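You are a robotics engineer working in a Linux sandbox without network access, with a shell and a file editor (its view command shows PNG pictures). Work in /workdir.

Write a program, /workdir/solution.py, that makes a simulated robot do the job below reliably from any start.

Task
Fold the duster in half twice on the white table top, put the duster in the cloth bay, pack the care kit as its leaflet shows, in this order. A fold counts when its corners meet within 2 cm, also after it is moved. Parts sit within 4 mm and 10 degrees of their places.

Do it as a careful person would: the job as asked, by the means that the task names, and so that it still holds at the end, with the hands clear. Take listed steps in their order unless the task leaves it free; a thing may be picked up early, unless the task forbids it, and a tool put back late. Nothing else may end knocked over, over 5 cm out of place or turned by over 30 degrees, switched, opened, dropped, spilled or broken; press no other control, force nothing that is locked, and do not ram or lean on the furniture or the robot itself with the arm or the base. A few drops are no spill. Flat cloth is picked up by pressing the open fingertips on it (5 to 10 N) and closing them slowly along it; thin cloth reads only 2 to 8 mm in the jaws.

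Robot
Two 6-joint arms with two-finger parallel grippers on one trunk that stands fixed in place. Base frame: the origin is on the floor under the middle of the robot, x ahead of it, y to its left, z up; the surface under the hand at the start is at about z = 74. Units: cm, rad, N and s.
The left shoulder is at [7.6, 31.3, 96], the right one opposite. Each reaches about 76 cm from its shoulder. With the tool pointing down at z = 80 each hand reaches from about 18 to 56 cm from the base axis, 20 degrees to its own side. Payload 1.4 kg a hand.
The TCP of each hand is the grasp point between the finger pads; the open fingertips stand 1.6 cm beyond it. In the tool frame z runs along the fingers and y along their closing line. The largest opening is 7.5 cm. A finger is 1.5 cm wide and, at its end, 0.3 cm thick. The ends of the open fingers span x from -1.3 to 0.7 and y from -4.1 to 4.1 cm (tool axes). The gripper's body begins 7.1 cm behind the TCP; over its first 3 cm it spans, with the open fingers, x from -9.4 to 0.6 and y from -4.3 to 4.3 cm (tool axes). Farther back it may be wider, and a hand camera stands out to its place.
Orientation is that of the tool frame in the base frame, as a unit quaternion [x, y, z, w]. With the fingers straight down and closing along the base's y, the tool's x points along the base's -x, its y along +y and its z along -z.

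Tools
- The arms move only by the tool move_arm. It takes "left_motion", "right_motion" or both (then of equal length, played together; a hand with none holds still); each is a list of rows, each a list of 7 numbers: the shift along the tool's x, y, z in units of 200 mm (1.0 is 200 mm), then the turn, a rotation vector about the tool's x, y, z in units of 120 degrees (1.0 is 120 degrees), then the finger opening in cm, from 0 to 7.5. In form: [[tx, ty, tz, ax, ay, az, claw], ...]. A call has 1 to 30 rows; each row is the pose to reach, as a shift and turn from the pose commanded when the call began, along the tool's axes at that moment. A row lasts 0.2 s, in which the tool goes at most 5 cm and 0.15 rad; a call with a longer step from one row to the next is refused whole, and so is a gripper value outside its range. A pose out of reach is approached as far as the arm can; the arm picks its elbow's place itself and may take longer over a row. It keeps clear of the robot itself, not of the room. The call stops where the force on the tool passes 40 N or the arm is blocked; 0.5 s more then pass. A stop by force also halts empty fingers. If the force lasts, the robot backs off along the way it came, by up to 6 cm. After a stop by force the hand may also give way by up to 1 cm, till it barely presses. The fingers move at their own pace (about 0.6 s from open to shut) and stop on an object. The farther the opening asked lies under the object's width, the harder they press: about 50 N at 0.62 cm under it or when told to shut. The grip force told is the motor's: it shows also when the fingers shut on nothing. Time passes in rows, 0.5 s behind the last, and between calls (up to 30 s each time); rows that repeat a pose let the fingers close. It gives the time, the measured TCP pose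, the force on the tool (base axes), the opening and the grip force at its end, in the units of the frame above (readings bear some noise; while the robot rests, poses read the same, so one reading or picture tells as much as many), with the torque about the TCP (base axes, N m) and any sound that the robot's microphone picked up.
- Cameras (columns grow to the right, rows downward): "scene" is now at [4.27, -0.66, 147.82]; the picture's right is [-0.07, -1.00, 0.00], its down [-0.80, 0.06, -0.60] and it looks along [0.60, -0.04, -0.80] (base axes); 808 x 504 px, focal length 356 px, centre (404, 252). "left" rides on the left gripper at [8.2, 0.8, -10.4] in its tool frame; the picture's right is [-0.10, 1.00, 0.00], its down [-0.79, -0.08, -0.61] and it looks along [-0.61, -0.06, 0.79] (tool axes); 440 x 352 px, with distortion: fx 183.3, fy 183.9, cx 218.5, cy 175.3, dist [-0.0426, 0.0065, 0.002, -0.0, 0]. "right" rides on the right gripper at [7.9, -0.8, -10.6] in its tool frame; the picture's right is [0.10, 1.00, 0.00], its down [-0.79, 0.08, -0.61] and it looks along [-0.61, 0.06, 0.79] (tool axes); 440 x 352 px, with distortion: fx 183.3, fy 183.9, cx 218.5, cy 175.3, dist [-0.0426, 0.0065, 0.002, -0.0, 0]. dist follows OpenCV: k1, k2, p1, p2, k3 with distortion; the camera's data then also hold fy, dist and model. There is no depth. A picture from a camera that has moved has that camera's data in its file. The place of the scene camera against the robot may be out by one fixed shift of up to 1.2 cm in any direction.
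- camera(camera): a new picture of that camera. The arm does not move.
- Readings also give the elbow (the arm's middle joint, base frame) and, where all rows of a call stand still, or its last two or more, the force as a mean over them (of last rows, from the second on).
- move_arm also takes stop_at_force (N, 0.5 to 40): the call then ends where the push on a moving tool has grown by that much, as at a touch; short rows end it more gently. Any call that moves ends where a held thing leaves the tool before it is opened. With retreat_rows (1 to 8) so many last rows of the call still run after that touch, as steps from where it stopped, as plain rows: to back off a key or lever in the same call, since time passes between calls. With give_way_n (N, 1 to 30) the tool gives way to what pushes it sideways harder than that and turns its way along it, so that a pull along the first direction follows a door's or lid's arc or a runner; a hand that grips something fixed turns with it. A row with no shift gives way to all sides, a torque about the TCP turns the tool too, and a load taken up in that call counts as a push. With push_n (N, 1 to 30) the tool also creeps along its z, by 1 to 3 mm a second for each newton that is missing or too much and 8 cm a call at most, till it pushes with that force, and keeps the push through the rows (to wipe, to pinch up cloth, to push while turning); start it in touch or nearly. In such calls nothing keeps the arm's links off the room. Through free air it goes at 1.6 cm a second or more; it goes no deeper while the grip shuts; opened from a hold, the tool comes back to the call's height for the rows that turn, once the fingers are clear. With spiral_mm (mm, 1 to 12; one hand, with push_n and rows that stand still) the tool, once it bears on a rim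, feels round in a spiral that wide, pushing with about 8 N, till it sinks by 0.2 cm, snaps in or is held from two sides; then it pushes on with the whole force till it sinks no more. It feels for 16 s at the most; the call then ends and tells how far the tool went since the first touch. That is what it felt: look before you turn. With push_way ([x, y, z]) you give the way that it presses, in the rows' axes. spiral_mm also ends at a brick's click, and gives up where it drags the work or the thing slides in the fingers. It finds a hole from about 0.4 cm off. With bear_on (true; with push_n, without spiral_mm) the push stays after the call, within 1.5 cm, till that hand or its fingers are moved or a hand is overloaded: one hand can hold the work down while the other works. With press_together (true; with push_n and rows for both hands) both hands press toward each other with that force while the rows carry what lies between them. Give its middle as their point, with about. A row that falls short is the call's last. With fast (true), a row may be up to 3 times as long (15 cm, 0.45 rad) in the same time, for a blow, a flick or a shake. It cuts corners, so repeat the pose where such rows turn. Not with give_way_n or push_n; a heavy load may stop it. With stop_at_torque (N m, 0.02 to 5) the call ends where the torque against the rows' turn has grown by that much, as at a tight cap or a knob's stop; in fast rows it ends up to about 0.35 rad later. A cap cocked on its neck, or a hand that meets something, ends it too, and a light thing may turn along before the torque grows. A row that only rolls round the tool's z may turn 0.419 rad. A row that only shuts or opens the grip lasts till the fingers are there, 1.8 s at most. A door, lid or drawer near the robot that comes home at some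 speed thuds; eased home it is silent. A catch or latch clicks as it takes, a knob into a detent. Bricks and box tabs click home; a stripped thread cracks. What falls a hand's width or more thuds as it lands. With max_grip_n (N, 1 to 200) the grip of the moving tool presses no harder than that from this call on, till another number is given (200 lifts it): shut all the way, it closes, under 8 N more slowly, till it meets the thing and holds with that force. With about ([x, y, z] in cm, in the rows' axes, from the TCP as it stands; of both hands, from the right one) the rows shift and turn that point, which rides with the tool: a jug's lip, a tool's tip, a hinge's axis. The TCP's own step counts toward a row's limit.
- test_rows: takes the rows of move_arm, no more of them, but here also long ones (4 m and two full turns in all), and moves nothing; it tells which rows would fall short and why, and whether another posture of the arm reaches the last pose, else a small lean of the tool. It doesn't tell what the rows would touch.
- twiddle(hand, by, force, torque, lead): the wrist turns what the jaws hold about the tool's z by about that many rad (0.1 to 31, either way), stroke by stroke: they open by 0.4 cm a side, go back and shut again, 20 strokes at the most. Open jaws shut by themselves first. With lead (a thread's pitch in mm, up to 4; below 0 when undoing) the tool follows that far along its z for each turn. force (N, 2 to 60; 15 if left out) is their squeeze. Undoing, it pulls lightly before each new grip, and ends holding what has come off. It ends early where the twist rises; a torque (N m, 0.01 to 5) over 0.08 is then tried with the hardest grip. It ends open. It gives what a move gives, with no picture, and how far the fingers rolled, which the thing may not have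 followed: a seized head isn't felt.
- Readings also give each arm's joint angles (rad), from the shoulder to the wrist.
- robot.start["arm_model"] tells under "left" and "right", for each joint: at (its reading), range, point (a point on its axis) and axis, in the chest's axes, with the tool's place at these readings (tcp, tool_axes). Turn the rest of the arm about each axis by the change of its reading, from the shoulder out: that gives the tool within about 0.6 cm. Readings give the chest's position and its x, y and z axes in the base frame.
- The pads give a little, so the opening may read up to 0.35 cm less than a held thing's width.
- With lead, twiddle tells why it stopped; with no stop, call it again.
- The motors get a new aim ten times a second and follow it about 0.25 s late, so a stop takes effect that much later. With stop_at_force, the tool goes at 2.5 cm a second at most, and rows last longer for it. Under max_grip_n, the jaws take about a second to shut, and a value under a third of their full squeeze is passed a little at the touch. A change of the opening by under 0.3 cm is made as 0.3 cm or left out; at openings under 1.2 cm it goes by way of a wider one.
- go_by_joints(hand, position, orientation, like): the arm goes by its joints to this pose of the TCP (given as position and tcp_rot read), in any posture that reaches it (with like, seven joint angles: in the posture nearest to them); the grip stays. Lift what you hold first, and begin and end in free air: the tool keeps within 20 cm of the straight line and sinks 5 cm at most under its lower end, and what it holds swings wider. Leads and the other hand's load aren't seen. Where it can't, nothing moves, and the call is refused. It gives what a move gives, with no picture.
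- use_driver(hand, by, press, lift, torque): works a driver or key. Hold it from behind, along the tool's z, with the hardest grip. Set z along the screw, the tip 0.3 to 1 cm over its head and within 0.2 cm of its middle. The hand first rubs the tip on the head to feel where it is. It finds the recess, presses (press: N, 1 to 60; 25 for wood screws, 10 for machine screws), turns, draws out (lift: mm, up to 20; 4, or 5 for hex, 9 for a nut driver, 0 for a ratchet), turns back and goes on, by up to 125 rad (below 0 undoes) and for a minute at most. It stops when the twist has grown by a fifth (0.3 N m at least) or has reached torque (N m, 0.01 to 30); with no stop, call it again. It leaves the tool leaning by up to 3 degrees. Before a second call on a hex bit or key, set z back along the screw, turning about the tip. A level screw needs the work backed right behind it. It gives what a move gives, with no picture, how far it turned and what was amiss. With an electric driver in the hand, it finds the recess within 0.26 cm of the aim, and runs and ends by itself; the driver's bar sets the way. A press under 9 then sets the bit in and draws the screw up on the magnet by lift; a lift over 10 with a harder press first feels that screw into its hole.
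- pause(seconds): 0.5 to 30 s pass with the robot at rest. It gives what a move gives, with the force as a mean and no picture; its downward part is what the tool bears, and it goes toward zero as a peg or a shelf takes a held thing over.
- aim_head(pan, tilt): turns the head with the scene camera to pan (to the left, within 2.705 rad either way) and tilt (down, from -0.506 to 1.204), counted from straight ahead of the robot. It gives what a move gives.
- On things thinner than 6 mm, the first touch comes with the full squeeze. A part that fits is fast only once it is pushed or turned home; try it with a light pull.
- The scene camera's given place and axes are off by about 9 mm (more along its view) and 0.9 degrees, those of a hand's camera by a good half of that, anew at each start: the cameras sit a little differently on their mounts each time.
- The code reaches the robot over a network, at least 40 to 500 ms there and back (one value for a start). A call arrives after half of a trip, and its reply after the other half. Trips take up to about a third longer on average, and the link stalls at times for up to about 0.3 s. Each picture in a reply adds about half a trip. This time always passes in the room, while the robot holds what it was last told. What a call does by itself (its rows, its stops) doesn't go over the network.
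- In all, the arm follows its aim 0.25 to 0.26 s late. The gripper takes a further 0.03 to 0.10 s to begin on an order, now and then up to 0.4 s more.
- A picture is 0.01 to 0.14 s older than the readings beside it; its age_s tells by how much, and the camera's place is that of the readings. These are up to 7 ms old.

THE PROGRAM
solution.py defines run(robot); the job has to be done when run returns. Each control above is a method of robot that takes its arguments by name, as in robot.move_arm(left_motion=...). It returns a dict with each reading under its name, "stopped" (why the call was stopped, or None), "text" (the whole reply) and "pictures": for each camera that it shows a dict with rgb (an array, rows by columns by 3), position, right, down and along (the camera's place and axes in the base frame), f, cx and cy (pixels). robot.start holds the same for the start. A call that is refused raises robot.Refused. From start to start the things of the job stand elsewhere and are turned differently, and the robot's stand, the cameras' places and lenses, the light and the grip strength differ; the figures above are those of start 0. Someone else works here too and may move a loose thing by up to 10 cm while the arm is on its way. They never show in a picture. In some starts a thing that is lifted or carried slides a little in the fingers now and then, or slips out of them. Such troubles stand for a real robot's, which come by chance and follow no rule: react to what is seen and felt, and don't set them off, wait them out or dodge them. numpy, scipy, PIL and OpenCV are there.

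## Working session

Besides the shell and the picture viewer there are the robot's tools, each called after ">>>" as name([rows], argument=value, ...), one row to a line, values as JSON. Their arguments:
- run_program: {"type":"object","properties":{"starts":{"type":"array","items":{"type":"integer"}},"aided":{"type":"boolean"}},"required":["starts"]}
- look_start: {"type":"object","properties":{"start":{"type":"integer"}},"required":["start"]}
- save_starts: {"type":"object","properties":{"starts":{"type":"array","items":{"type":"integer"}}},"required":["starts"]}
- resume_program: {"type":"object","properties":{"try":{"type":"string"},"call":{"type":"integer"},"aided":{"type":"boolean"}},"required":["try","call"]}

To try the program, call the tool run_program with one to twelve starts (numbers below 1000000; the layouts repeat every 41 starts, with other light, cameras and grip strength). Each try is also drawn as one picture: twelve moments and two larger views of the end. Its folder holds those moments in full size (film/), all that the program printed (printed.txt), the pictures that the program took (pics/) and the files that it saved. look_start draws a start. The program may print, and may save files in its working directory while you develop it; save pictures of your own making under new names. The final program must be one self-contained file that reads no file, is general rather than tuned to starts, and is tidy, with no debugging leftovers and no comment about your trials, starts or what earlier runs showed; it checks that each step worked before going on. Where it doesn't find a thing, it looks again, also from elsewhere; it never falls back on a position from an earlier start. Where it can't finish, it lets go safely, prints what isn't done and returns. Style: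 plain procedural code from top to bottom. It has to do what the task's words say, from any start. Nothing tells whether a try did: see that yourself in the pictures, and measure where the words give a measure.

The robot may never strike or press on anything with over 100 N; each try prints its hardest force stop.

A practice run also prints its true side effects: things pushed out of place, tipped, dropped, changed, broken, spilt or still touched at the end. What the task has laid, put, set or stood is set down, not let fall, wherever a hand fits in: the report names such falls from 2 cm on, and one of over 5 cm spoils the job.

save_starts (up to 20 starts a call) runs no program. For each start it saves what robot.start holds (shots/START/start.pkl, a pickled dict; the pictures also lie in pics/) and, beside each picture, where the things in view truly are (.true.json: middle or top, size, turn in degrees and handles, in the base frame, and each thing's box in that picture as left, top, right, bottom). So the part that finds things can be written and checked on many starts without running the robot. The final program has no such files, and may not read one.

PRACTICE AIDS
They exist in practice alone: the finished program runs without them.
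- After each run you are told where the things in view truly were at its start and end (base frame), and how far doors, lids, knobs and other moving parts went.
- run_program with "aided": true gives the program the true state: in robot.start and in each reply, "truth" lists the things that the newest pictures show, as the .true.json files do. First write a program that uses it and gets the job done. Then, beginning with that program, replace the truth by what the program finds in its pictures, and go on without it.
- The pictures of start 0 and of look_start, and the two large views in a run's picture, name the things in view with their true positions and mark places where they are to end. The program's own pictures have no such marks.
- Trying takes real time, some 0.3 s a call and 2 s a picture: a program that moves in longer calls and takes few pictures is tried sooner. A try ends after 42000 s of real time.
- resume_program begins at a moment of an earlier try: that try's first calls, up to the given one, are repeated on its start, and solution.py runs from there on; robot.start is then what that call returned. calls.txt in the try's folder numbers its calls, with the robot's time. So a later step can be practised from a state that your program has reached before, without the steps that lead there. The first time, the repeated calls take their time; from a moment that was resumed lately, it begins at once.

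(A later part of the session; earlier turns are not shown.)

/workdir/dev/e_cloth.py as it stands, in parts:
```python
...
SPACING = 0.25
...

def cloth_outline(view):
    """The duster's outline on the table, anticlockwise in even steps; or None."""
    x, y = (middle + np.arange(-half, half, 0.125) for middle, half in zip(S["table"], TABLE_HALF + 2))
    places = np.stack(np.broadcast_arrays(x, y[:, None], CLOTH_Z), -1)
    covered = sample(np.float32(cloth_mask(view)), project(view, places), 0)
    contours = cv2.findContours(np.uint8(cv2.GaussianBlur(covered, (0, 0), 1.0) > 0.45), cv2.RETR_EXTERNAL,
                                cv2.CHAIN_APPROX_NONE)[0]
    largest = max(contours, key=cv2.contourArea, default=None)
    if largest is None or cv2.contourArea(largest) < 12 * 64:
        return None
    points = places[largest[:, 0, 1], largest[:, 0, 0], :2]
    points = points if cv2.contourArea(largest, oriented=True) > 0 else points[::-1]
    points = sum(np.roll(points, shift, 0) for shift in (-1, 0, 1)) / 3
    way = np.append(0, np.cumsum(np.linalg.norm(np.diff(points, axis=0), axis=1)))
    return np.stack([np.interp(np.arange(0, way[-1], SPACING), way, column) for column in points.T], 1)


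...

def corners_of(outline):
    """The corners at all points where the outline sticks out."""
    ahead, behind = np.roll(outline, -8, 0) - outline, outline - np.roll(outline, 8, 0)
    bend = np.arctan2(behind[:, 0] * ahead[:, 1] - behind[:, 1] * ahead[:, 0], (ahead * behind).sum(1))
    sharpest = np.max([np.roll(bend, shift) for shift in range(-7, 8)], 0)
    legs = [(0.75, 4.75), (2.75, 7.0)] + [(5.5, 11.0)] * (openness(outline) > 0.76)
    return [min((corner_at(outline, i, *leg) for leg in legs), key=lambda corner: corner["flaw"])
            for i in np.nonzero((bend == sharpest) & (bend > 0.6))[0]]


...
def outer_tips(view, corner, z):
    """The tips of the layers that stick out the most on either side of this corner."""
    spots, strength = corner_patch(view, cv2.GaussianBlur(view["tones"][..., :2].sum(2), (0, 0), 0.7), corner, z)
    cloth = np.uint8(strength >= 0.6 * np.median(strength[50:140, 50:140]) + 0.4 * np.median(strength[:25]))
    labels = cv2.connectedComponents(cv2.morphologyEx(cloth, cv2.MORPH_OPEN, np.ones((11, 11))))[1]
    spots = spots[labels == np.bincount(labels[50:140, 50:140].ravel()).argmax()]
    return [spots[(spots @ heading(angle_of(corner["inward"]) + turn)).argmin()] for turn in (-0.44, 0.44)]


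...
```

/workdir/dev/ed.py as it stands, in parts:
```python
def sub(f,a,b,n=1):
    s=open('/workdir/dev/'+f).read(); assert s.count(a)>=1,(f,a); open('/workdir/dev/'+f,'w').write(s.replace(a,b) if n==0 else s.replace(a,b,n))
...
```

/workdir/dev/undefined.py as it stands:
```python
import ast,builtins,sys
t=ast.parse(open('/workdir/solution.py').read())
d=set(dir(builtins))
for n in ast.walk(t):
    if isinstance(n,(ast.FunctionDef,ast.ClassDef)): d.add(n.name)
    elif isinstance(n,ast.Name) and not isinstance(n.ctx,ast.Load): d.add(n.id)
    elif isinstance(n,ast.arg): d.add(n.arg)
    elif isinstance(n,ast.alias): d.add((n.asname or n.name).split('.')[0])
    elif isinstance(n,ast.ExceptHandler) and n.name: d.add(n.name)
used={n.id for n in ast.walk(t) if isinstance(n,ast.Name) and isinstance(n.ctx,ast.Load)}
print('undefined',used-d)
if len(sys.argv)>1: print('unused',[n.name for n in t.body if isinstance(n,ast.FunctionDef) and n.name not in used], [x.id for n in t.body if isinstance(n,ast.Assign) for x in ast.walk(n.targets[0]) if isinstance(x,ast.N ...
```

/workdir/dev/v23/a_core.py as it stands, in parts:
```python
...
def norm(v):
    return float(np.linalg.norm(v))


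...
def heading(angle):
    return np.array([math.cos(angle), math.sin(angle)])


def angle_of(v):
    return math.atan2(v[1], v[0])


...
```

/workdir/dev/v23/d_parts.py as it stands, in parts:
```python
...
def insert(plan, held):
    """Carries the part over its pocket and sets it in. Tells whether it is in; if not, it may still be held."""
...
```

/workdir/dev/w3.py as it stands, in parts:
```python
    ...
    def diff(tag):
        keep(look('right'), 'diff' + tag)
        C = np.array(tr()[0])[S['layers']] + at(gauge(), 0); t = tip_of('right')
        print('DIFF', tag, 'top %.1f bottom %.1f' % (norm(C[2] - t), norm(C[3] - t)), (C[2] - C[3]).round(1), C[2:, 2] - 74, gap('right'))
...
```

View /tmp/m.png

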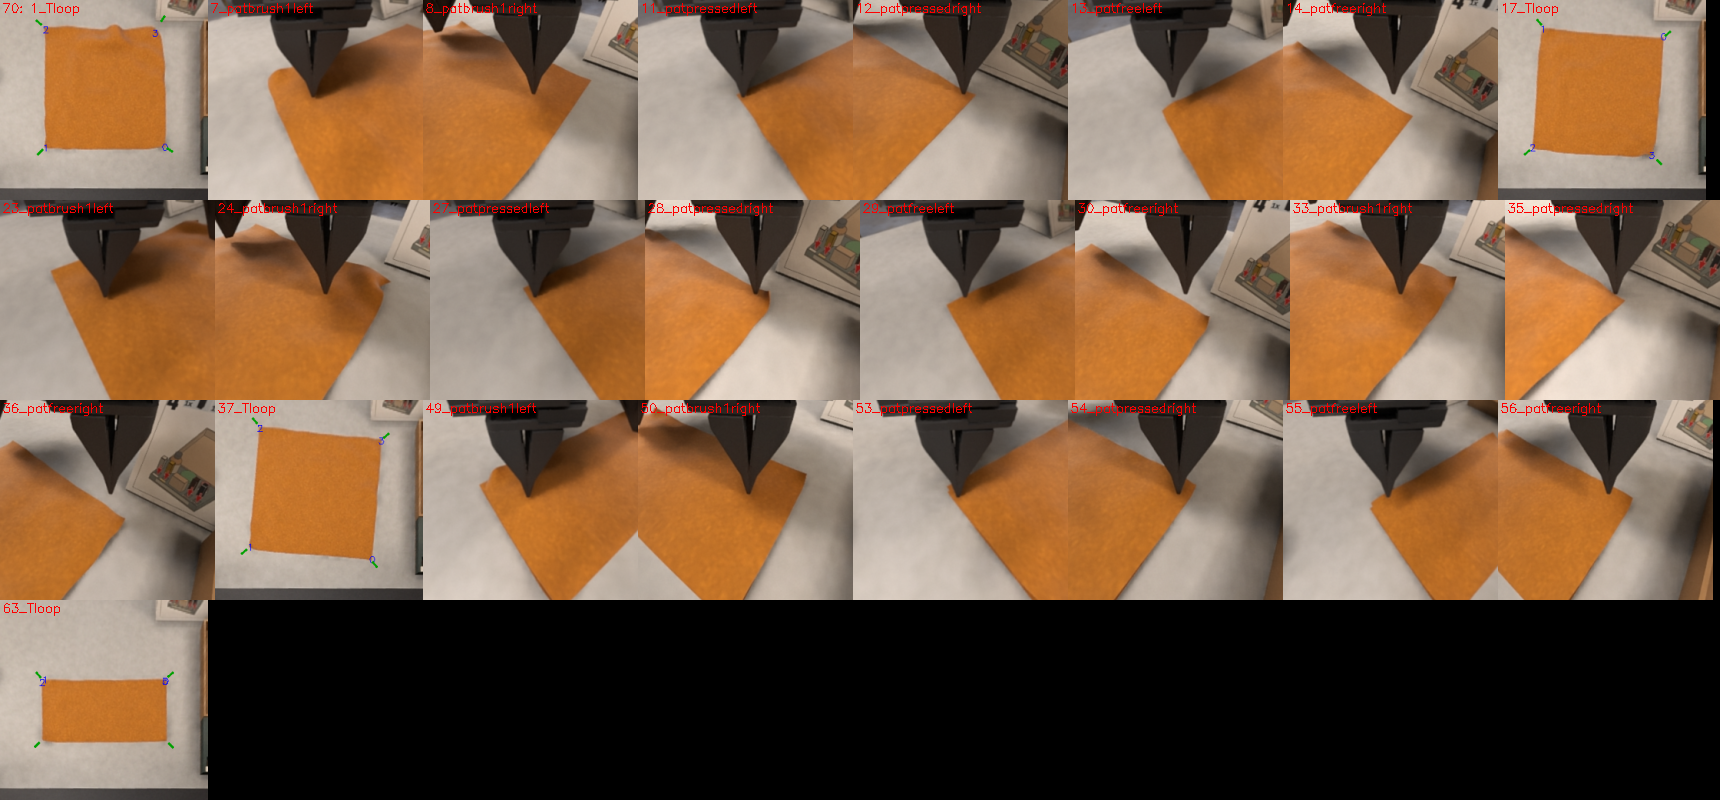

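```bash
cd /workdir/dev; cat t36.py; grep -n "def is_strip" -A22 e_cloth.py; for d in ../runs/205_* ../runs/199_*; do grep -h "MEASURE 1\|FOLDED" $d/log.txt | awk '{printf "%s ", substr($0,8)} /FOLDED/{print ""}' | sed 's/MEASURE 1//g'; done; grep -h "INBAY" ../runs/{205,199,185}_*/log.txt
```

```text
from t34 import *
exec(open('/workdir/dev/t35.py').read().split('rows=[]')[0])
rows=[];ims=[]
for f in sorted(sum((glob.glob('/workdir/runs/'+g) for g in sys.argv[1:]),[])):
    d=pickle.load(open(f,'rb')); S.update(d['S']); view=M.studied(d['view']); corner=d['S']['far'][view['name']]
    if not d['truth']: continue
    z=M.CLOTH_Z+0.2+M.level_at(corner['tip']+5*corner['inward'])
    O=M.corner_in(view,dict(corner,legs=6.0),3.0,z); c=O or corner
    C=np.array(d['truth'][0])+M.at(d['gauge'],0); C=C[np.argsort(np.linalg.norm(C[:,:2]-c['tip'],axis=1))][:2 if 'chk1' in f else 4]
    name=f.split('runs/')[1][:-4].replace('start','')
    T=M.top_corner(view,c,z)
    try: OT=M.outer_tips(view,c,z)+[c['tip']]
    except ValueError: continue
    rows.append((dia(C),'%-24s true %.1f xy %.1f | T-O %.1f T-far %.1f dia %.1f fit %.2f'%(name,dia(C),dia(C[:,:2]),dia([T,c['tip']]),dia([T,corner['tip']]),dia([T]+OT),O['fit'] if O else 0)))
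    im=crop(view,M.at(c['tip']+2*c['inward'],z),2.5,(310,260),[(M.at(q,z),(0,255,0)) for q in OT]+[(M.at(T,z),(0,0,255))]+[(q,(255,0,0)) for q in C]); cv2.putText(im,rows[-1][1][:42].replace('  ',''),(2,12),0,0.4,(255,255,255),1); ims.append((dia(C),im))
for r in sorted(rows): print(r[1])
sheet([i for _,i in sorted(ims,key=lambda a:a[0])],6)
1016:def is_strip(outline):
1017-    _, _, length, width = rectangle_of(outline)
1018-    print("is_strip", width, length, area_of(outline) / (width * length))  # DEV
1019-    return 13.9 < width < 15.7 and 28 < length < 31.5 and area_of(outline) > 0.9 * width * length
1020-
1021-
1022-def is_square(outline):
1023-    _, _, length, width = rectangle_of(outline)
1024-    print("is_square", width, length, area_of(outline) / (width * length))  # DEV
1025-    return 13.2 < width and length < 17 and area_of(outline) > 0.77 * width * length
1026-
1027-
1028-def is_in_bay(outline):
1029-    return np.abs(in_caddy_frame(outline) - [BAY_X, 0]).max() < BAY_HALF + 0.6
1030-
1031-
1032-# ---------------------------------------------------------------- the cloth's place
1033-
1034-def choose_zone():
1035-    """The middle of the near end of the patch of table on which the duster is spread."""
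1036-    x, y = S["table"]
1037-    S["zone"] = np.array([max(25.0, x - 33), max(y + 1.5, -1.5)])
1038-    S["felt table"] = {hand: TABLE_Z for hand in SIDE}
 left 0.7 0.2  right 0.3 1.7 FOLDED (0.2 0.5 0.8) (0.3 -0.3 0.5) True 
 left 0.9 2.5  right 1.1 1.2 FOLDED (2.7 -0.7 0.0) (1.0 -0.4 1.0) False 
 left 0.7 0.6  right 1.7 1.0 FOLDED (0.2 0.2 0.4) (-0.3 -0.6 0.5) True 
 left 1.6 1.0  right 2.2 2.1 FOLDED (-0.2 -1.8 0.4) (-0.8 0.1 0.4) False 
 left 1.3 0.8  right 1.2 0.6 FOLDED (0.5 -1.0 0.3) (-0.3 0.0 0.2) True 
 left 2.8 1.8  right 0.3 1.0 FOLDED (2.6 -1.8 0.0) (0.3 -0.8 0.3) False 
 left 1.9 1.2  right 0.4 1.0 FOLDED (1.8 -1.0 0.0) (0.6 -0.9 0.5) True 
 left 1.7 1.5  right 0.8 0.2 FOLDED (0.4 -0.3 0.5) (0.6 -0.6 0.6) True 
 left 1.3 1.0  right None FOLDED (0.7 -0.2 0.2) (-0.7 0.4 1.0) False 
 left 0.4 0.9  right 3.1 1.7 FOLDED (0.2 0.6 0.2) (-0.8 0.3 0.8) False 
 left 1.0 0.9  right 0.8 0.3 FOLDED (0.6 -0.1 0.9) (0.0 0.4 0.6) True 
 left 1.1 1.3  right 0.8 0.4 FOLDED (0.2 -0.5 0.4) (-0.5 -0.7 0.4) True 
 left 1.2 2.2  right 1.1 0.3 FOLDED (0.1 -0.7 0.0) (0.2 0.1 1.3) False 
 left 1.7 0.9  right 0.5 1.8 FOLDED (-0.3 -0.8 1.7) (0.2 -0.1 0.1) True 
 left 1.4 0.9  right 0.7 1.9 FOLDED (-0.2 -2.2 0.1) (0.0 -0.4 0.2) False 
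 left 0.7 0.8  right 1.2 1.0 FOLDED (0.0 -0.7 0.2) (-0.1 -0.1 0.7) True 
 left 1.1 0.8  right 0.7 1.1 FOLDED (0.0 0.5 0.2) (0.1 0.0 0.4) True 
 left 1.5 1.2  right 0.9 0.0 FOLDED (0.4 0.0 0.7) (-0.3 0.2 0.3) True 
 left 5.9 5.5  right 2.2 1.6 FOLDED (-5.8 -0.5 0.2) (-5.5 -0.8 1.2) False 
 left 1.4 0.9  right 1.1 1.2 FOLDED (-0.5 -2.1 1.2) (-0.2 -0.7 0.6) True 
 left 6.6 6.0  right 3.4 0.3 FOLDED (-3.2 -4.3 1.4) (-0.1 -0.7 0.7) False 
 left 1.1 0.9  right 1.9 0.5 FOLDED (0.1 -0.4 0.0) (-0.4 0.8 1.2) False 
 left 1.2 0.5  right 1.0 0.7 FOLDED (0.2 -0.2 1.2) (-0.1 0.0 0.8) True 
 left 1.2 1.0  right 1.4 0.8 FOLDED (1.1 0.1 0.5) (0.9 0.9 0.9) True 
 left 1.0 0.7  right None FOLDED (1.6 -0.5 0.9) (-3.1 -1.3 0.0) False 
 left 1.4 0.5  right 1.9 2.4 FOLDED (-0.2 -1.4 1.0) (-1.9 -1.4 0.0) False 
 left 0.4 0.7  right 1.1 1.6 FOLDED (1.4 0.0 0.4) (0.8 0.4 0.2) True 
 left 0.4 1.1  right 1.4 0.5 FOLDED (0.2 0.0 0.9) (-0.3 0.0 1.3) True 
 left 1.4 0.1  right 0.9 1.3 FOLDED (0.1 -0.2 1.5) (-1.1 -0.3 0.4) True 
 left 0.3 1.3  right 1.3 0.5 FOLDED (0.8 1.0 0.5) (0.9 0.2 1.6) True 
 left 1.6 0.4  right 0.8 0.5 FOLDED (-0.5 -0.4 1.3) (0.1 -0.8 0.5) True 
 left 0.6 0.8  right 2.5 2.3 FOLDED (0.4 -1.1 0.0) (1.6 2.7 1.1) False 
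 left 0.3 0.3  right 0.6 1.2 FOLDED (-0.3 -0.4 0.0) (-0.2 -0.4 0.4) True 
 left None  right 1.2 0.4 FOLDED (-0.5 0.1 0.9) (0.3 0.5 1.3) False 
 left 1.6 0.9  right 0.8 0.9 FOLDED (-0.4 -0.9 0.1) (-0.3 -0.1 0.0) True 
 left 4.3 3.3  right 2.4 2.4 FOLDED (-2.2 -1.8 0.9) (5.5 0.5 0.3) False 
 left 0.5 0.8  right 1.7 0.2 FOLDED (0.0 0.4 0.4) (-0.3 0.9 1.3) True 
 left 1.1 0.4  right 0.7 0.2 FOLDED (0.1 0.1 1.2) (0.5 -0.2 0.7) True 
 left 3.1 2.7  right 0.5 0.2 FOLDED (-0.7 -1.5 2.2) (0.0 0.0 0.2) False 
 left 0.3 0.9  right 1.1 0.4 FOLDED (0.3 0.7 0.4) (0.9 0.3 1.7) True 
 left 0.8 1.0  right 0.9 0.4 FOLDED (0.0 0.2 0.2) (0.3 0.5 0.9) True 
 left 2.4 2.3  right 0.7 1.5 FOLDED (-0.1 -0.2 1.1) (-0.1 -0.2 0.0) False 
 left 2.1 1.8  right None FOLDED (1.5 -3.2 0.6) (-3.7 -1.3 0.6) False 
 left 0.7 0.6  right 1.2 0.8 FOLDED (0.2 -0.4 0.0) (-0.2 -0.1 1.4) True 
 729.8 INBAY False [ -8.21 -11.28] [9.02 6.07]
1504.9 INBAY True [-7.33 -9.05] [9.12 6.83]
 921.6 INBAY False [ -8.82 -12.82] [9.55 6.18]
1417.1 INBAY False [ -8.82 -12.07] [9.18 5.43]
 583.7 INBAY True [-6.99 -8.4 ] [9.39 6.68]
1886.9 INBAY True [-5.95 -7.16] [9.3  8.24]
1900.8 INBAY True [-6.53 -8.14] [10.19  8.81]
 698.7 INBAY True [ -8.65 -11.02] [9.63 6.11]
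1807.5 INBAY True [-6.26 -8.74] [9.96 7.23]
 947.9 INBAY True [-7.6  -9.63] [8.73 6.61]
1135.3 INBAY False [-6.76 -9.1 ] [13.61  8.31]
 641.2 INBAY True [-7.13 -9.8 ] [9.19 6.27]
1335.0 INBAY True [ -8.47 -10.35] [9.28 6.49]
 800.5 INBAY True [-8.64 -9.46] [8.96 7.22]
 635.3 INBAY True [-6.45 -8.02] [8.97 8.77]
1565.0 INBAY True [ -7.33 -10.62] [10.28  5.95]
 708.0 INBAY True [-8.69 -6.14] [7.69 9.49]
 609.1 INBAY True [-8.46 -8.11] [7.53 9.14]
 656.6 INBAY True [ -8.85 -10.4 ] [6.91 5.97]
 789.6 INBAY True [-7.07 -5.88] [9.53 9.  ]
1314.2 INBAY True [ -8.91 -10.67] [7.89 7.02]
```

```bash
cd /workdir/dev; python3 t36.py '205*/v*chk3*.pkl' '199*/v*chk3*.pkl' '20[0-4]*/v*chk3*.pkl' 2>&1 | grep -v corner; cat t34.py | head -40
```

```text
199_51/v113_chk3right    true 0.7 xy 0.6 | T-O 0.8 T-far 0.7 dia 0.8 fit 0.82
205_63/v069_chk3right    true 0.8 xy 0.7 | T-O 0.9 T-far 0.7 dia 1.9 fit 0.70
205_63/v180_chk3right    true 1.0 xy 0.8 | T-O 0.8 T-far 0.7 dia 0.8 fit 0.66
205_61/v229_chk3right    true 1.3 xy 1.3 | T-O 1.2 T-far 1.4 dia 1.2 fit 0.82
199_27/v163_chk3right    true 1.4 xy 1.4 | T-O 0.7 T-far 0.6 dia 1.0 fit 0.81
199_26/v063_chk3right    true 1.4 xy 1.4 | T-O 1.2 T-far 1.0 dia 1.2 fit 0.81
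205_59/v068_chk3right    true 1.7 xy 1.5 | T-O 1.4 T-far 1.4 dia 1.4 fit 0.73
199_30/v099_chk3right    true 2.1 xy 2.1 | T-O 1.3 T-far 1.1 dia 1.9 fit 0.76
205_50/v178_chk3right    true 2.5 xy 1.8 | T-O 2.9 T-far 3.0 dia 2.9 fit 0.72
205_60/v152_chk3right    true 2.8 xy 2.8 | T-O 0.2 T-far 0.2 dia 0.3 fit 0.82
205_70/v105_chk3right    true 3.0 xy 2.7 | T-O 1.5 T-far 1.8 dia 1.5 fit 0.65
199_49/v075_chk3right    true 3.0 xy 3.0 | T-O 2.8 T-far 1.1 dia 3.0 fit 0.68
import sys,glob,pickle,cv2,math,json,re,numpy as np,importlib.util,os
os.chdir('/tmp')
spec=importlib.util.spec_from_file_location('sol2','/workdir/solution.py'); M=importlib.util.module_from_spec(spec); spec.loader.exec_module(M); S=M.S; M.print=lambda *a:None; M.keep=lambda *a,**k:None
np.set_printoptions(precision=1,suppress=True,linewidth=200)
def pic(run,t,name,g):
    L=[l.split() for l in open(run+'/calls.txt')]
    P=sorted((int(os.path.basename(f).split('_')[0]),f[:-4].split('_')[-1],f) for f in glob.glob(run+'/pics/*.png'))
    C=[float(l[1]) for l in L if l[3]=='camera']; n=min(len(C),len(P))
    f=[p[2] for p,tt in zip(P[-n:],C[-n:]) if tt<=t+0.06 and p[1]==name][-1]
    j=json.load(open(f[:-3]+'json')); j['rgb']=cv2.imread(f)[:,:,::-1].copy()
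    return M.studied(M.calibrated(dict(M.camera_of(j),name=name,gap=g)))
def cases():
    for f in sorted(glob.glob('/workdir/runs/*/v*chk2left.pkl')):
        run=os.path.dirname(f); k=sorted(glob.glob(run+'/v*chk2left.pkl')).index(f)
        L=open(run+'/log.txt').read().splitlines(); i=[i for i,l in enumerate(L) if 'CHK2LEFT' in l][k]
        td=[float(l.split()[0]) for l in L[:i] if 'SHOW down' in l]; tl=[float(l.split()[0]) for l in L[:i] if 'SHOW lay' in l]
        d=pickle.load(open(f,'rb'))
        if not td or not d['truth']: continue
        S.update(d['S']); C=np.array(d['truth'][0])[S['layers']]+M.at(d['gauge'],0); true=np.linalg.norm(C[:,None]-C,axis=2).max()
        yield dict(name=run.split('/')[-1].replace('start','')+'ab'[k%2],C=C,true=true,view=M.studied(d['view']),far=d['S']['far']['left'],down=pic(run,td[-1],'left',0.2),lay=pic(run,tl[-1],'left',0.2),txt=L[i].split('LEFT')[1])
def crop(view,spot,k=2.0,size=(230,190),pts=()):
    im=cv2.resize(view['rgb'][:,:,::-1],None,fx=k,fy=k,interpolation=cv2.INTER_CUBIC)
    for q,col in pts: cv2.circle(im,tuple(int(v) for v in (M.project(view,q)+.5)*k),2,col,-1)
    u=(M.project(view,spot)+.5)*k
    return cv2.getRectSubPix(im,size,(float(u[0]),float(u[1])))[::-1,::-1].copy()
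def sheet(ims,n):
    while len(ims)%n: ims.append(ims[0]*0)
    cv2.imwrite('/tmp/m.png',np.vstack([np.hstack(ims[i:i+n]) for i in range(0,len(ims),n)]))
if __name__=='__main__':
    ims=[]
    for c in cases():
        if c['true']>4.2: continue
        spot=M.at(c['C'][:,:2].mean(0)+1.5*c['far']['inward'],74.4)
        im=np.hstack([crop(c['down'],spot,1.7),crop(c['view'],spot,1.5,pts=[(q,(255,0,0)) for q in c['C']])])
        cv2.putText(im,c['name']+c['txt'],(2,12),0,0.38,(255,0,0),1); ims.append((c['true'],im))
    sheet([i for _,i in sorted(ims,key=lambda a:a[0])],4); print(len(ims))
```

View /tmp/m.png

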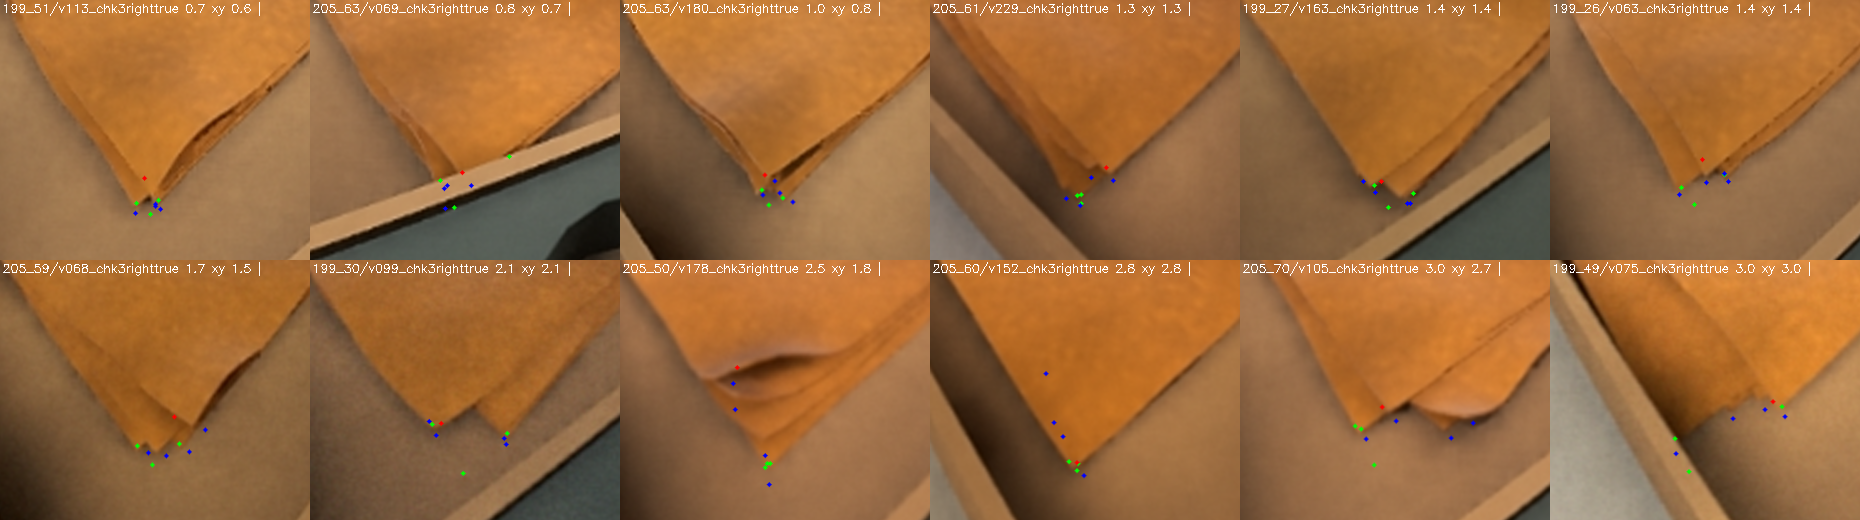

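```bash
cd /workdir/dev; cat > /tmp/e.py <<'EOF'
import sys; sys.path.insert(0,'/workdir/dev')
from ed import *
sub('e_cloth.py','''def cloth_outline(view):
    """The duster's outline on the table, anticlockwise in even steps; or None."""''','''def outline_along(contour, places):
    """The places along a contour in a grid of them, anticlockwise in even steps."""
    points = places[contour[:, 0, 1], contour[:, 0, 0], :2]
    points = points if cv2.contourArea(np.float32(points), oriented=True) > 0 else points[::-1]
    points = sum(np.roll(points, shift, 0) for shift in (-1, 0, 1)) / 3
    way = np.append(0, np.cumsum(np.linalg.norm(np.diff(points, axis=0), axis=1)))
    return np.stack([np.interp(np.arange(0, way[-1], SPACING), way, column) for column in points.T], 1)


def cloth_outline(view):
    """The duster's outline on the table, or None."""''')
sub('e_cloth.py','''    if largest is None or cv2.contourArea(largest) < 12 * 64:
        return None
    points = places[largest[:, 0, 1], largest[:, 0, 0], :2]
    points = points if cv2.contourArea(largest, oriented=True) > 0 else points[::-1]
    points = sum(np.roll(points, shift, 0) for shift in (-1, 0, 1)) / 3
    way = np.append(0, np.cumsum(np.linalg.norm(np.diff(points, axis=0), axis=1)))
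    return np.stack([np.interp(np.arange(0, way[-1], SPACING), way, column) for column in points.T], 1)
''','''    return None if largest is None or cv2.contourArea(largest) < 12 * 64 else outline_along(largest, places)
''')
sub('e_cloth.py','''def corners_of(outline):
    """The corners at all points where the outline sticks out."""
    ahead, behind = np.roll(outline, -8, 0) - outline, outline - np.roll(outline, 8, 0)
    bend = np.arctan2(behind[:, 0] * ahead[:, 1] - behind[:, 1] * ahead[:, 0], (ahead * behind).sum(1))
    sharpest = np.max([np.roll(bend, shift) for shift in range(-7, 8)], 0)
''','''def sharp_points(outline, steps, least):
    """The indices at which an outline, taken over so many steps either way, bends outwards by at least this angle."""
    ahead, behind = np.roll(outline, -steps, 0) - outline, outline - np.roll(outline, steps, 0)
    bend = np.arctan2(behind[:, 0] * ahead[:, 1] - behind[:, 1] * ahead[:, 0], (ahead * behind).sum(1))
    sharpest = np.max([np.roll(bend, shift) for shift in range(1 - steps, steps)], 0)
    return np.nonzero((bend == sharpest) & (bend > least))[0]


def corners_of(outline):
    """The corners at all points where the outline sticks out."""
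''')
sub('e_cloth.py','''            for i in np.nonzero((bend == sharpest) & (bend > 0.6))[0]]''','''            for i in sharp_points(outline, 8, 0.6)]''')
sub('e_cloth.py','''    """The tips of the layers that stick out the most on either side of this corner."""''','''    """The tips of the layers that stick out at this corner."""''')
sub('e_cloth.py','''    spots = spots[labels == np.bincount(labels[50:140, 50:140].ravel()).argmax()]
    return [spots[(spots @ heading(angle_of(corner["inward"]) + turn)).argmin()] for turn in (-0.44, 0.44)]
''','''    cloth = np.uint8(labels == np.bincount(labels[50:140, 50:140].ravel()).argmax())
    outline = outline_along(max(cv2.findContours(cloth, cv2.RETR_EXTERNAL, cv2.CHAIN_APPROX_NONE)[0], key=len), spots)
    return [outline[(outline @ heading(angle_of(corner["inward"]) + turn)).argmin()] for turn in (-0.44, 0.44)] + \\
        [tip for tip in outline[sharp_points(outline, 3, 0.85)] if norm(tip - corner["tip"]) < 5]
''')
EOF
python3 /tmp/e.py; ./mk.sh l2.py; python3 undefined.py; python3 t36.py '205*/v*chk[23]*.pkl' '199*/v*chk[23]*.pkl' '20[0-4]*/v*chk[23]*.pkl' '185*/v*chk[23]*.pkl' '17*/v*chk[23]*.pkl' '18[0-4]*/v*chk[23]*.pkl' '19[0-8]*/v*chk[23]*.pkl' 2>&1 | grep -v corner
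```

```text
undefined set()
199_51/v113_chk3right    true 0.7 xy 0.6 | T-O 0.8 T-far 0.7 dia 0.8 fit 0.82
205_63/v069_chk3right    true 0.8 xy 0.7 | T-O 0.9 T-far 0.7 dia 0.9 fit 0.70
199_51/v104_chk2left     true 0.9 xy 0.8 | T-O 1.6 T-far 1.2 dia 1.6 fit 0.79
205_63/v060_chk2left     true 1.0 xy 1.0 | T-O 0.9 T-far 0.4 dia 1.1 fit 0.80
199_45/v062_chk2left     true 1.0 xy 0.9 | T-O 1.0 T-far 2.3 dia 1.0 fit 0.76
205_63/v180_chk3right    true 1.0 xy 0.8 | T-O 0.8 T-far 0.7 dia 4.1 fit 0.66
184_4/v059_chk2left      true 1.2 xy 1.1 | T-O 1.8 T-far 2.2 dia 1.8 fit 0.82
205_53/v151_chk2left     true 1.2 xy 1.2 | T-O 1.3 T-far 0.3 dia 1.4 fit 0.79
185_7/v074_chk2left      true 1.3 xy 1.0 | T-O 2.0 T-far 1.9 dia 2.0 fit 0.83
184_4/v063_chk2left      true 1.3 xy 1.1 | T-O 2.0 T-far 2.5 dia 2.0 fit 0.82
171_1/v020_chk2left      true 1.3 xy 1.3 | T-O 0.0 T-far 0.0 dia 3.9 fit 0.00
205_59/v059_chk2left     true 1.3 xy 0.9 | T-O 1.4 T-far 0.9 dia 1.4 fit 0.78
185_5/v062_chk2left      true 1.3 xy 1.3 | T-O 1.0 T-far 1.4 dia 1.2 fit 0.78
184_6/v075_chk2left      true 1.3 xy 1.3 | T-O 2.2 T-far 2.2 dia 2.2 fit 0.82
185_5/v070_chk3right     true 1.3 xy 1.3 | T-O 0.7 T-far 0.9 dia 0.7 fit 0.79
199_23/v103_chk2left     true 1.3 xy 1.1 | T-O 1.7 T-far 0.5 dia 1.7 fit 0.81
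205_61/v229_chk3right    true 1.3 xy 1.3 | T-O 1.2 T-far 1.4 dia 1.2 fit 0.82
199_27/v163_chk3right    true 1.4 xy 1.4 | T-O 0.7 T-far 0.6 dia 1.2 fit 0.81
199_26/v063_chk3right    true 1.4 xy 1.4 | T-O 1.2 T-far 1.0 dia 1.2 fit 0.81
205_63/v171_chk2left     true 1.4 xy 1.2 | T-O 1.9 T-far 0.2 dia 1.9 fit 0.69
185_7/v138_chk2left      true 1.4 xy 1.4 | T-O 0.6 T-far 0.9 dia 1.3 fit 0.79
184_8/v150_chk2left      true 1.5 xy 1.3 | T-O 2.2 T-far 2.2 dia 2.2 fit 0.82
199_27/v154_chk2left     true 1.5 xy 1.4 | T-O 1.3 T-far 0.2 dia 1.3 fit 0.79
184_15/v095_chk2left     true 1.6 xy 1.0 | T-O 2.3 T-far 1.7 dia 2.3 fit 0.81
205_61/v220_chk2left     true 1.6 xy 1.6 | T-O 1.3 T-far 1.3 dia 1.3 fit 0.78
174_1/v013_chk3right     true 1.7 xy 1.4 | T-O 1.7 T-far 1.8 dia 1.8 fit 0.81
205_59/v068_chk3right    true 1.7 xy 1.5 | T-O 1.4 T-far 1.4 dia 3.0 fit 0.73
205_50/v169_chk2left     true 1.8 xy 0.6 | T-O 2.2 T-far 2.3 dia 2.2 fit 0.78
184_22/v069_chk2left     true 1.8 xy 1.8 | T-O 2.0 T-far 2.2 dia 2.0 fit 0.80
184_0/v067_chk2left      true 1.9 xy 1.9 | T-O 1.7 T-far 1.9 dia 1.7 fit 0.82
205_53/v092_chk2left     true 1.9 xy 1.4 | T-O 1.8 T-far 0.9 dia 1.8 fit 0.78
184_28/v064_chk2left     true 1.9 xy 1.3 | T-O 2.6 T-far 2.6 dia 2.6 fit 0.83
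199_30/v099_chk3right    true 2.1 xy 2.1 | T-O 1.3 T-far 1.1 dia 1.9 fit 0.76
205_60/v143_chk2left     true 2.1 xy 2.0 | T-O 0.4 T-far 2.4 dia 1.3 fit 0.76
199_30/v090_chk2left     true 2.1 xy 2.1 | T-O 0.6 T-far 1.7 dia 0.6 fit 0.78
185_16/v065_chk2left     true 2.2 xy 2.1 | T-O 2.5 T-far 2.5 dia 2.5 fit 0.82
205_50/v066_chk2left     true 2.2 xy 2.2 | T-O 1.9 T-far 1.7 dia 2.1 fit 0.71
184_12/v075_chk2left     true 2.3 xy 2.3 | T-O 2.9 T-far 4.1 dia 2.9 fit 0.77
205_66/v158_chk2left     true 2.4 xy 1.1 | T-O 3.5 T-far 2.4 dia 3.6 fit 0.80
205_50/v178_chk3right    true 2.5 xy 1.8 | T-O 2.9 T-far 3.0 dia 3.7 fit 0.72
205_70/v096_chk2left     true 2.6 xy 2.5 | T-O 2.1 T-far 1.1 dia 2.1 fit 0.74
199_49/v066_chk2left     true 2.6 xy 2.6 | T-O 1.5 T-far 1.6 dia 2.5 fit 0.60
172_1/v013_chk3right     true 2.6 xy 2.4 | T-O 2.6 T-far 2.4 dia 2.6 fit 0.81
199_26/v054_chk2left     true 2.6 xy 2.6 | T-O 1.3 T-far 1.1 dia 2.5 fit 0.71
199_24/v088_chk2left     true 2.7 xy 1.1 | T-O 3.7 T-far 4.2 dia 3.7 fit 0.77
184_22/v077_chk3right    true 2.8 xy 2.7 | T-O 2.5 T-far 2.3 dia 2.6 fit 0.81
205_60/v152_chk3right    true 2.8 xy 2.8 | T-O 0.2 T-far 0.2 dia 0.3 fit 0.82
205_70/v105_chk3right    true 3.0 xy 2.7 | T-O 1.5 T-far 1.8 dia 1.5 fit 0.65
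199_49/v075_chk3right    true 3.0 xy 3.0 | T-O 2.8 T-far 1.1 dia 2.9 fit 0.68
173_1/v014_chk3right     true 3.1 xy 3.0 | T-O 3.2 T-far 3.3 dia 3.2 fit 0.72
185_3/v063_chk2left      true 3.2 xy 3.2 | T-O 2.5 T-far 2.7 dia 2.5 fit 0.77
171_1/v028_chk3right     true 3.3 xy 3.1 | T-O 3.5 T-far 2.3 dia 4.6 fit 0.67
199_43/v126_chk2left     true 3.3 xy 3.3 | T-O 0.0 T-far 0.0 dia 2.8 fit 0.00
199_47/v049_chk2left     true 3.4 xy 3.3 | T-O 1.9 T-far 3.0 dia 2.5 fit 0.72
184_28/v117_chk2left     true 4.1 xy 4.1 | T-O 3.0 T-far 3.1 dia 3.0 fit 0.79
205_48/v063_chk2left     true 4.1 xy 4.1 | T-O 2.7 T-far 3.4 dia 2.7 fit 0.71
184_8/v078_chk2left      true 4.9 xy 4.9 | T-O 3.1 T-far 3.6 dia 3.3 fit 0.60
199_27/v075_chk2left     true 5.5 xy 4.7 | T-O 4.5 T-far 3.7 dia 4.5 fit 0.76
185_13/v085_chk2left     true 5.5 xy 5.5 | T-O 2.8 T-far 3.4 dia 3.6 fit 0.59
203_47/v019_chk2left     true 6.3 xy 6.3 | T-O 1.7 T-far 1.7 dia 8.0 fit 0.00
205_69/v076_chk2left     true 6.6 xy 5.8 | T-O 7.1 T-far 5.2 dia 7.1 fit 0.75
201_47/v022_chk2left     true 6.9 xy 6.8 | T-O 1.6 T-far 1.6 dia 1.6 fit 0.82
200_47/v020_chk2left     true 7.6 xy 7.5 | T-O 6.4 T-far 6.4 dia 9.0 fit 0.00
204_47/v020_chk2left     true 8.9 xy 8.9 | T-O 3.3 T-far 3.3 dia 6.2 fit 0.00
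184_2/v079_chk2left      true 13.2 xy 13.1 | T-O 2.4 T-far 2.0 dia 2.4 fit 0.79
205_61/v102_chk2left     true 14.5 xy 14.4 | T-O 1.6 T-far 1.2 dia 1.6 fit 0.81
185_11/v100_chk2left     true 17.5 xy 17.3 | T-O 4.2 T-far 5.7 dia 4.2 fit 0.69
```

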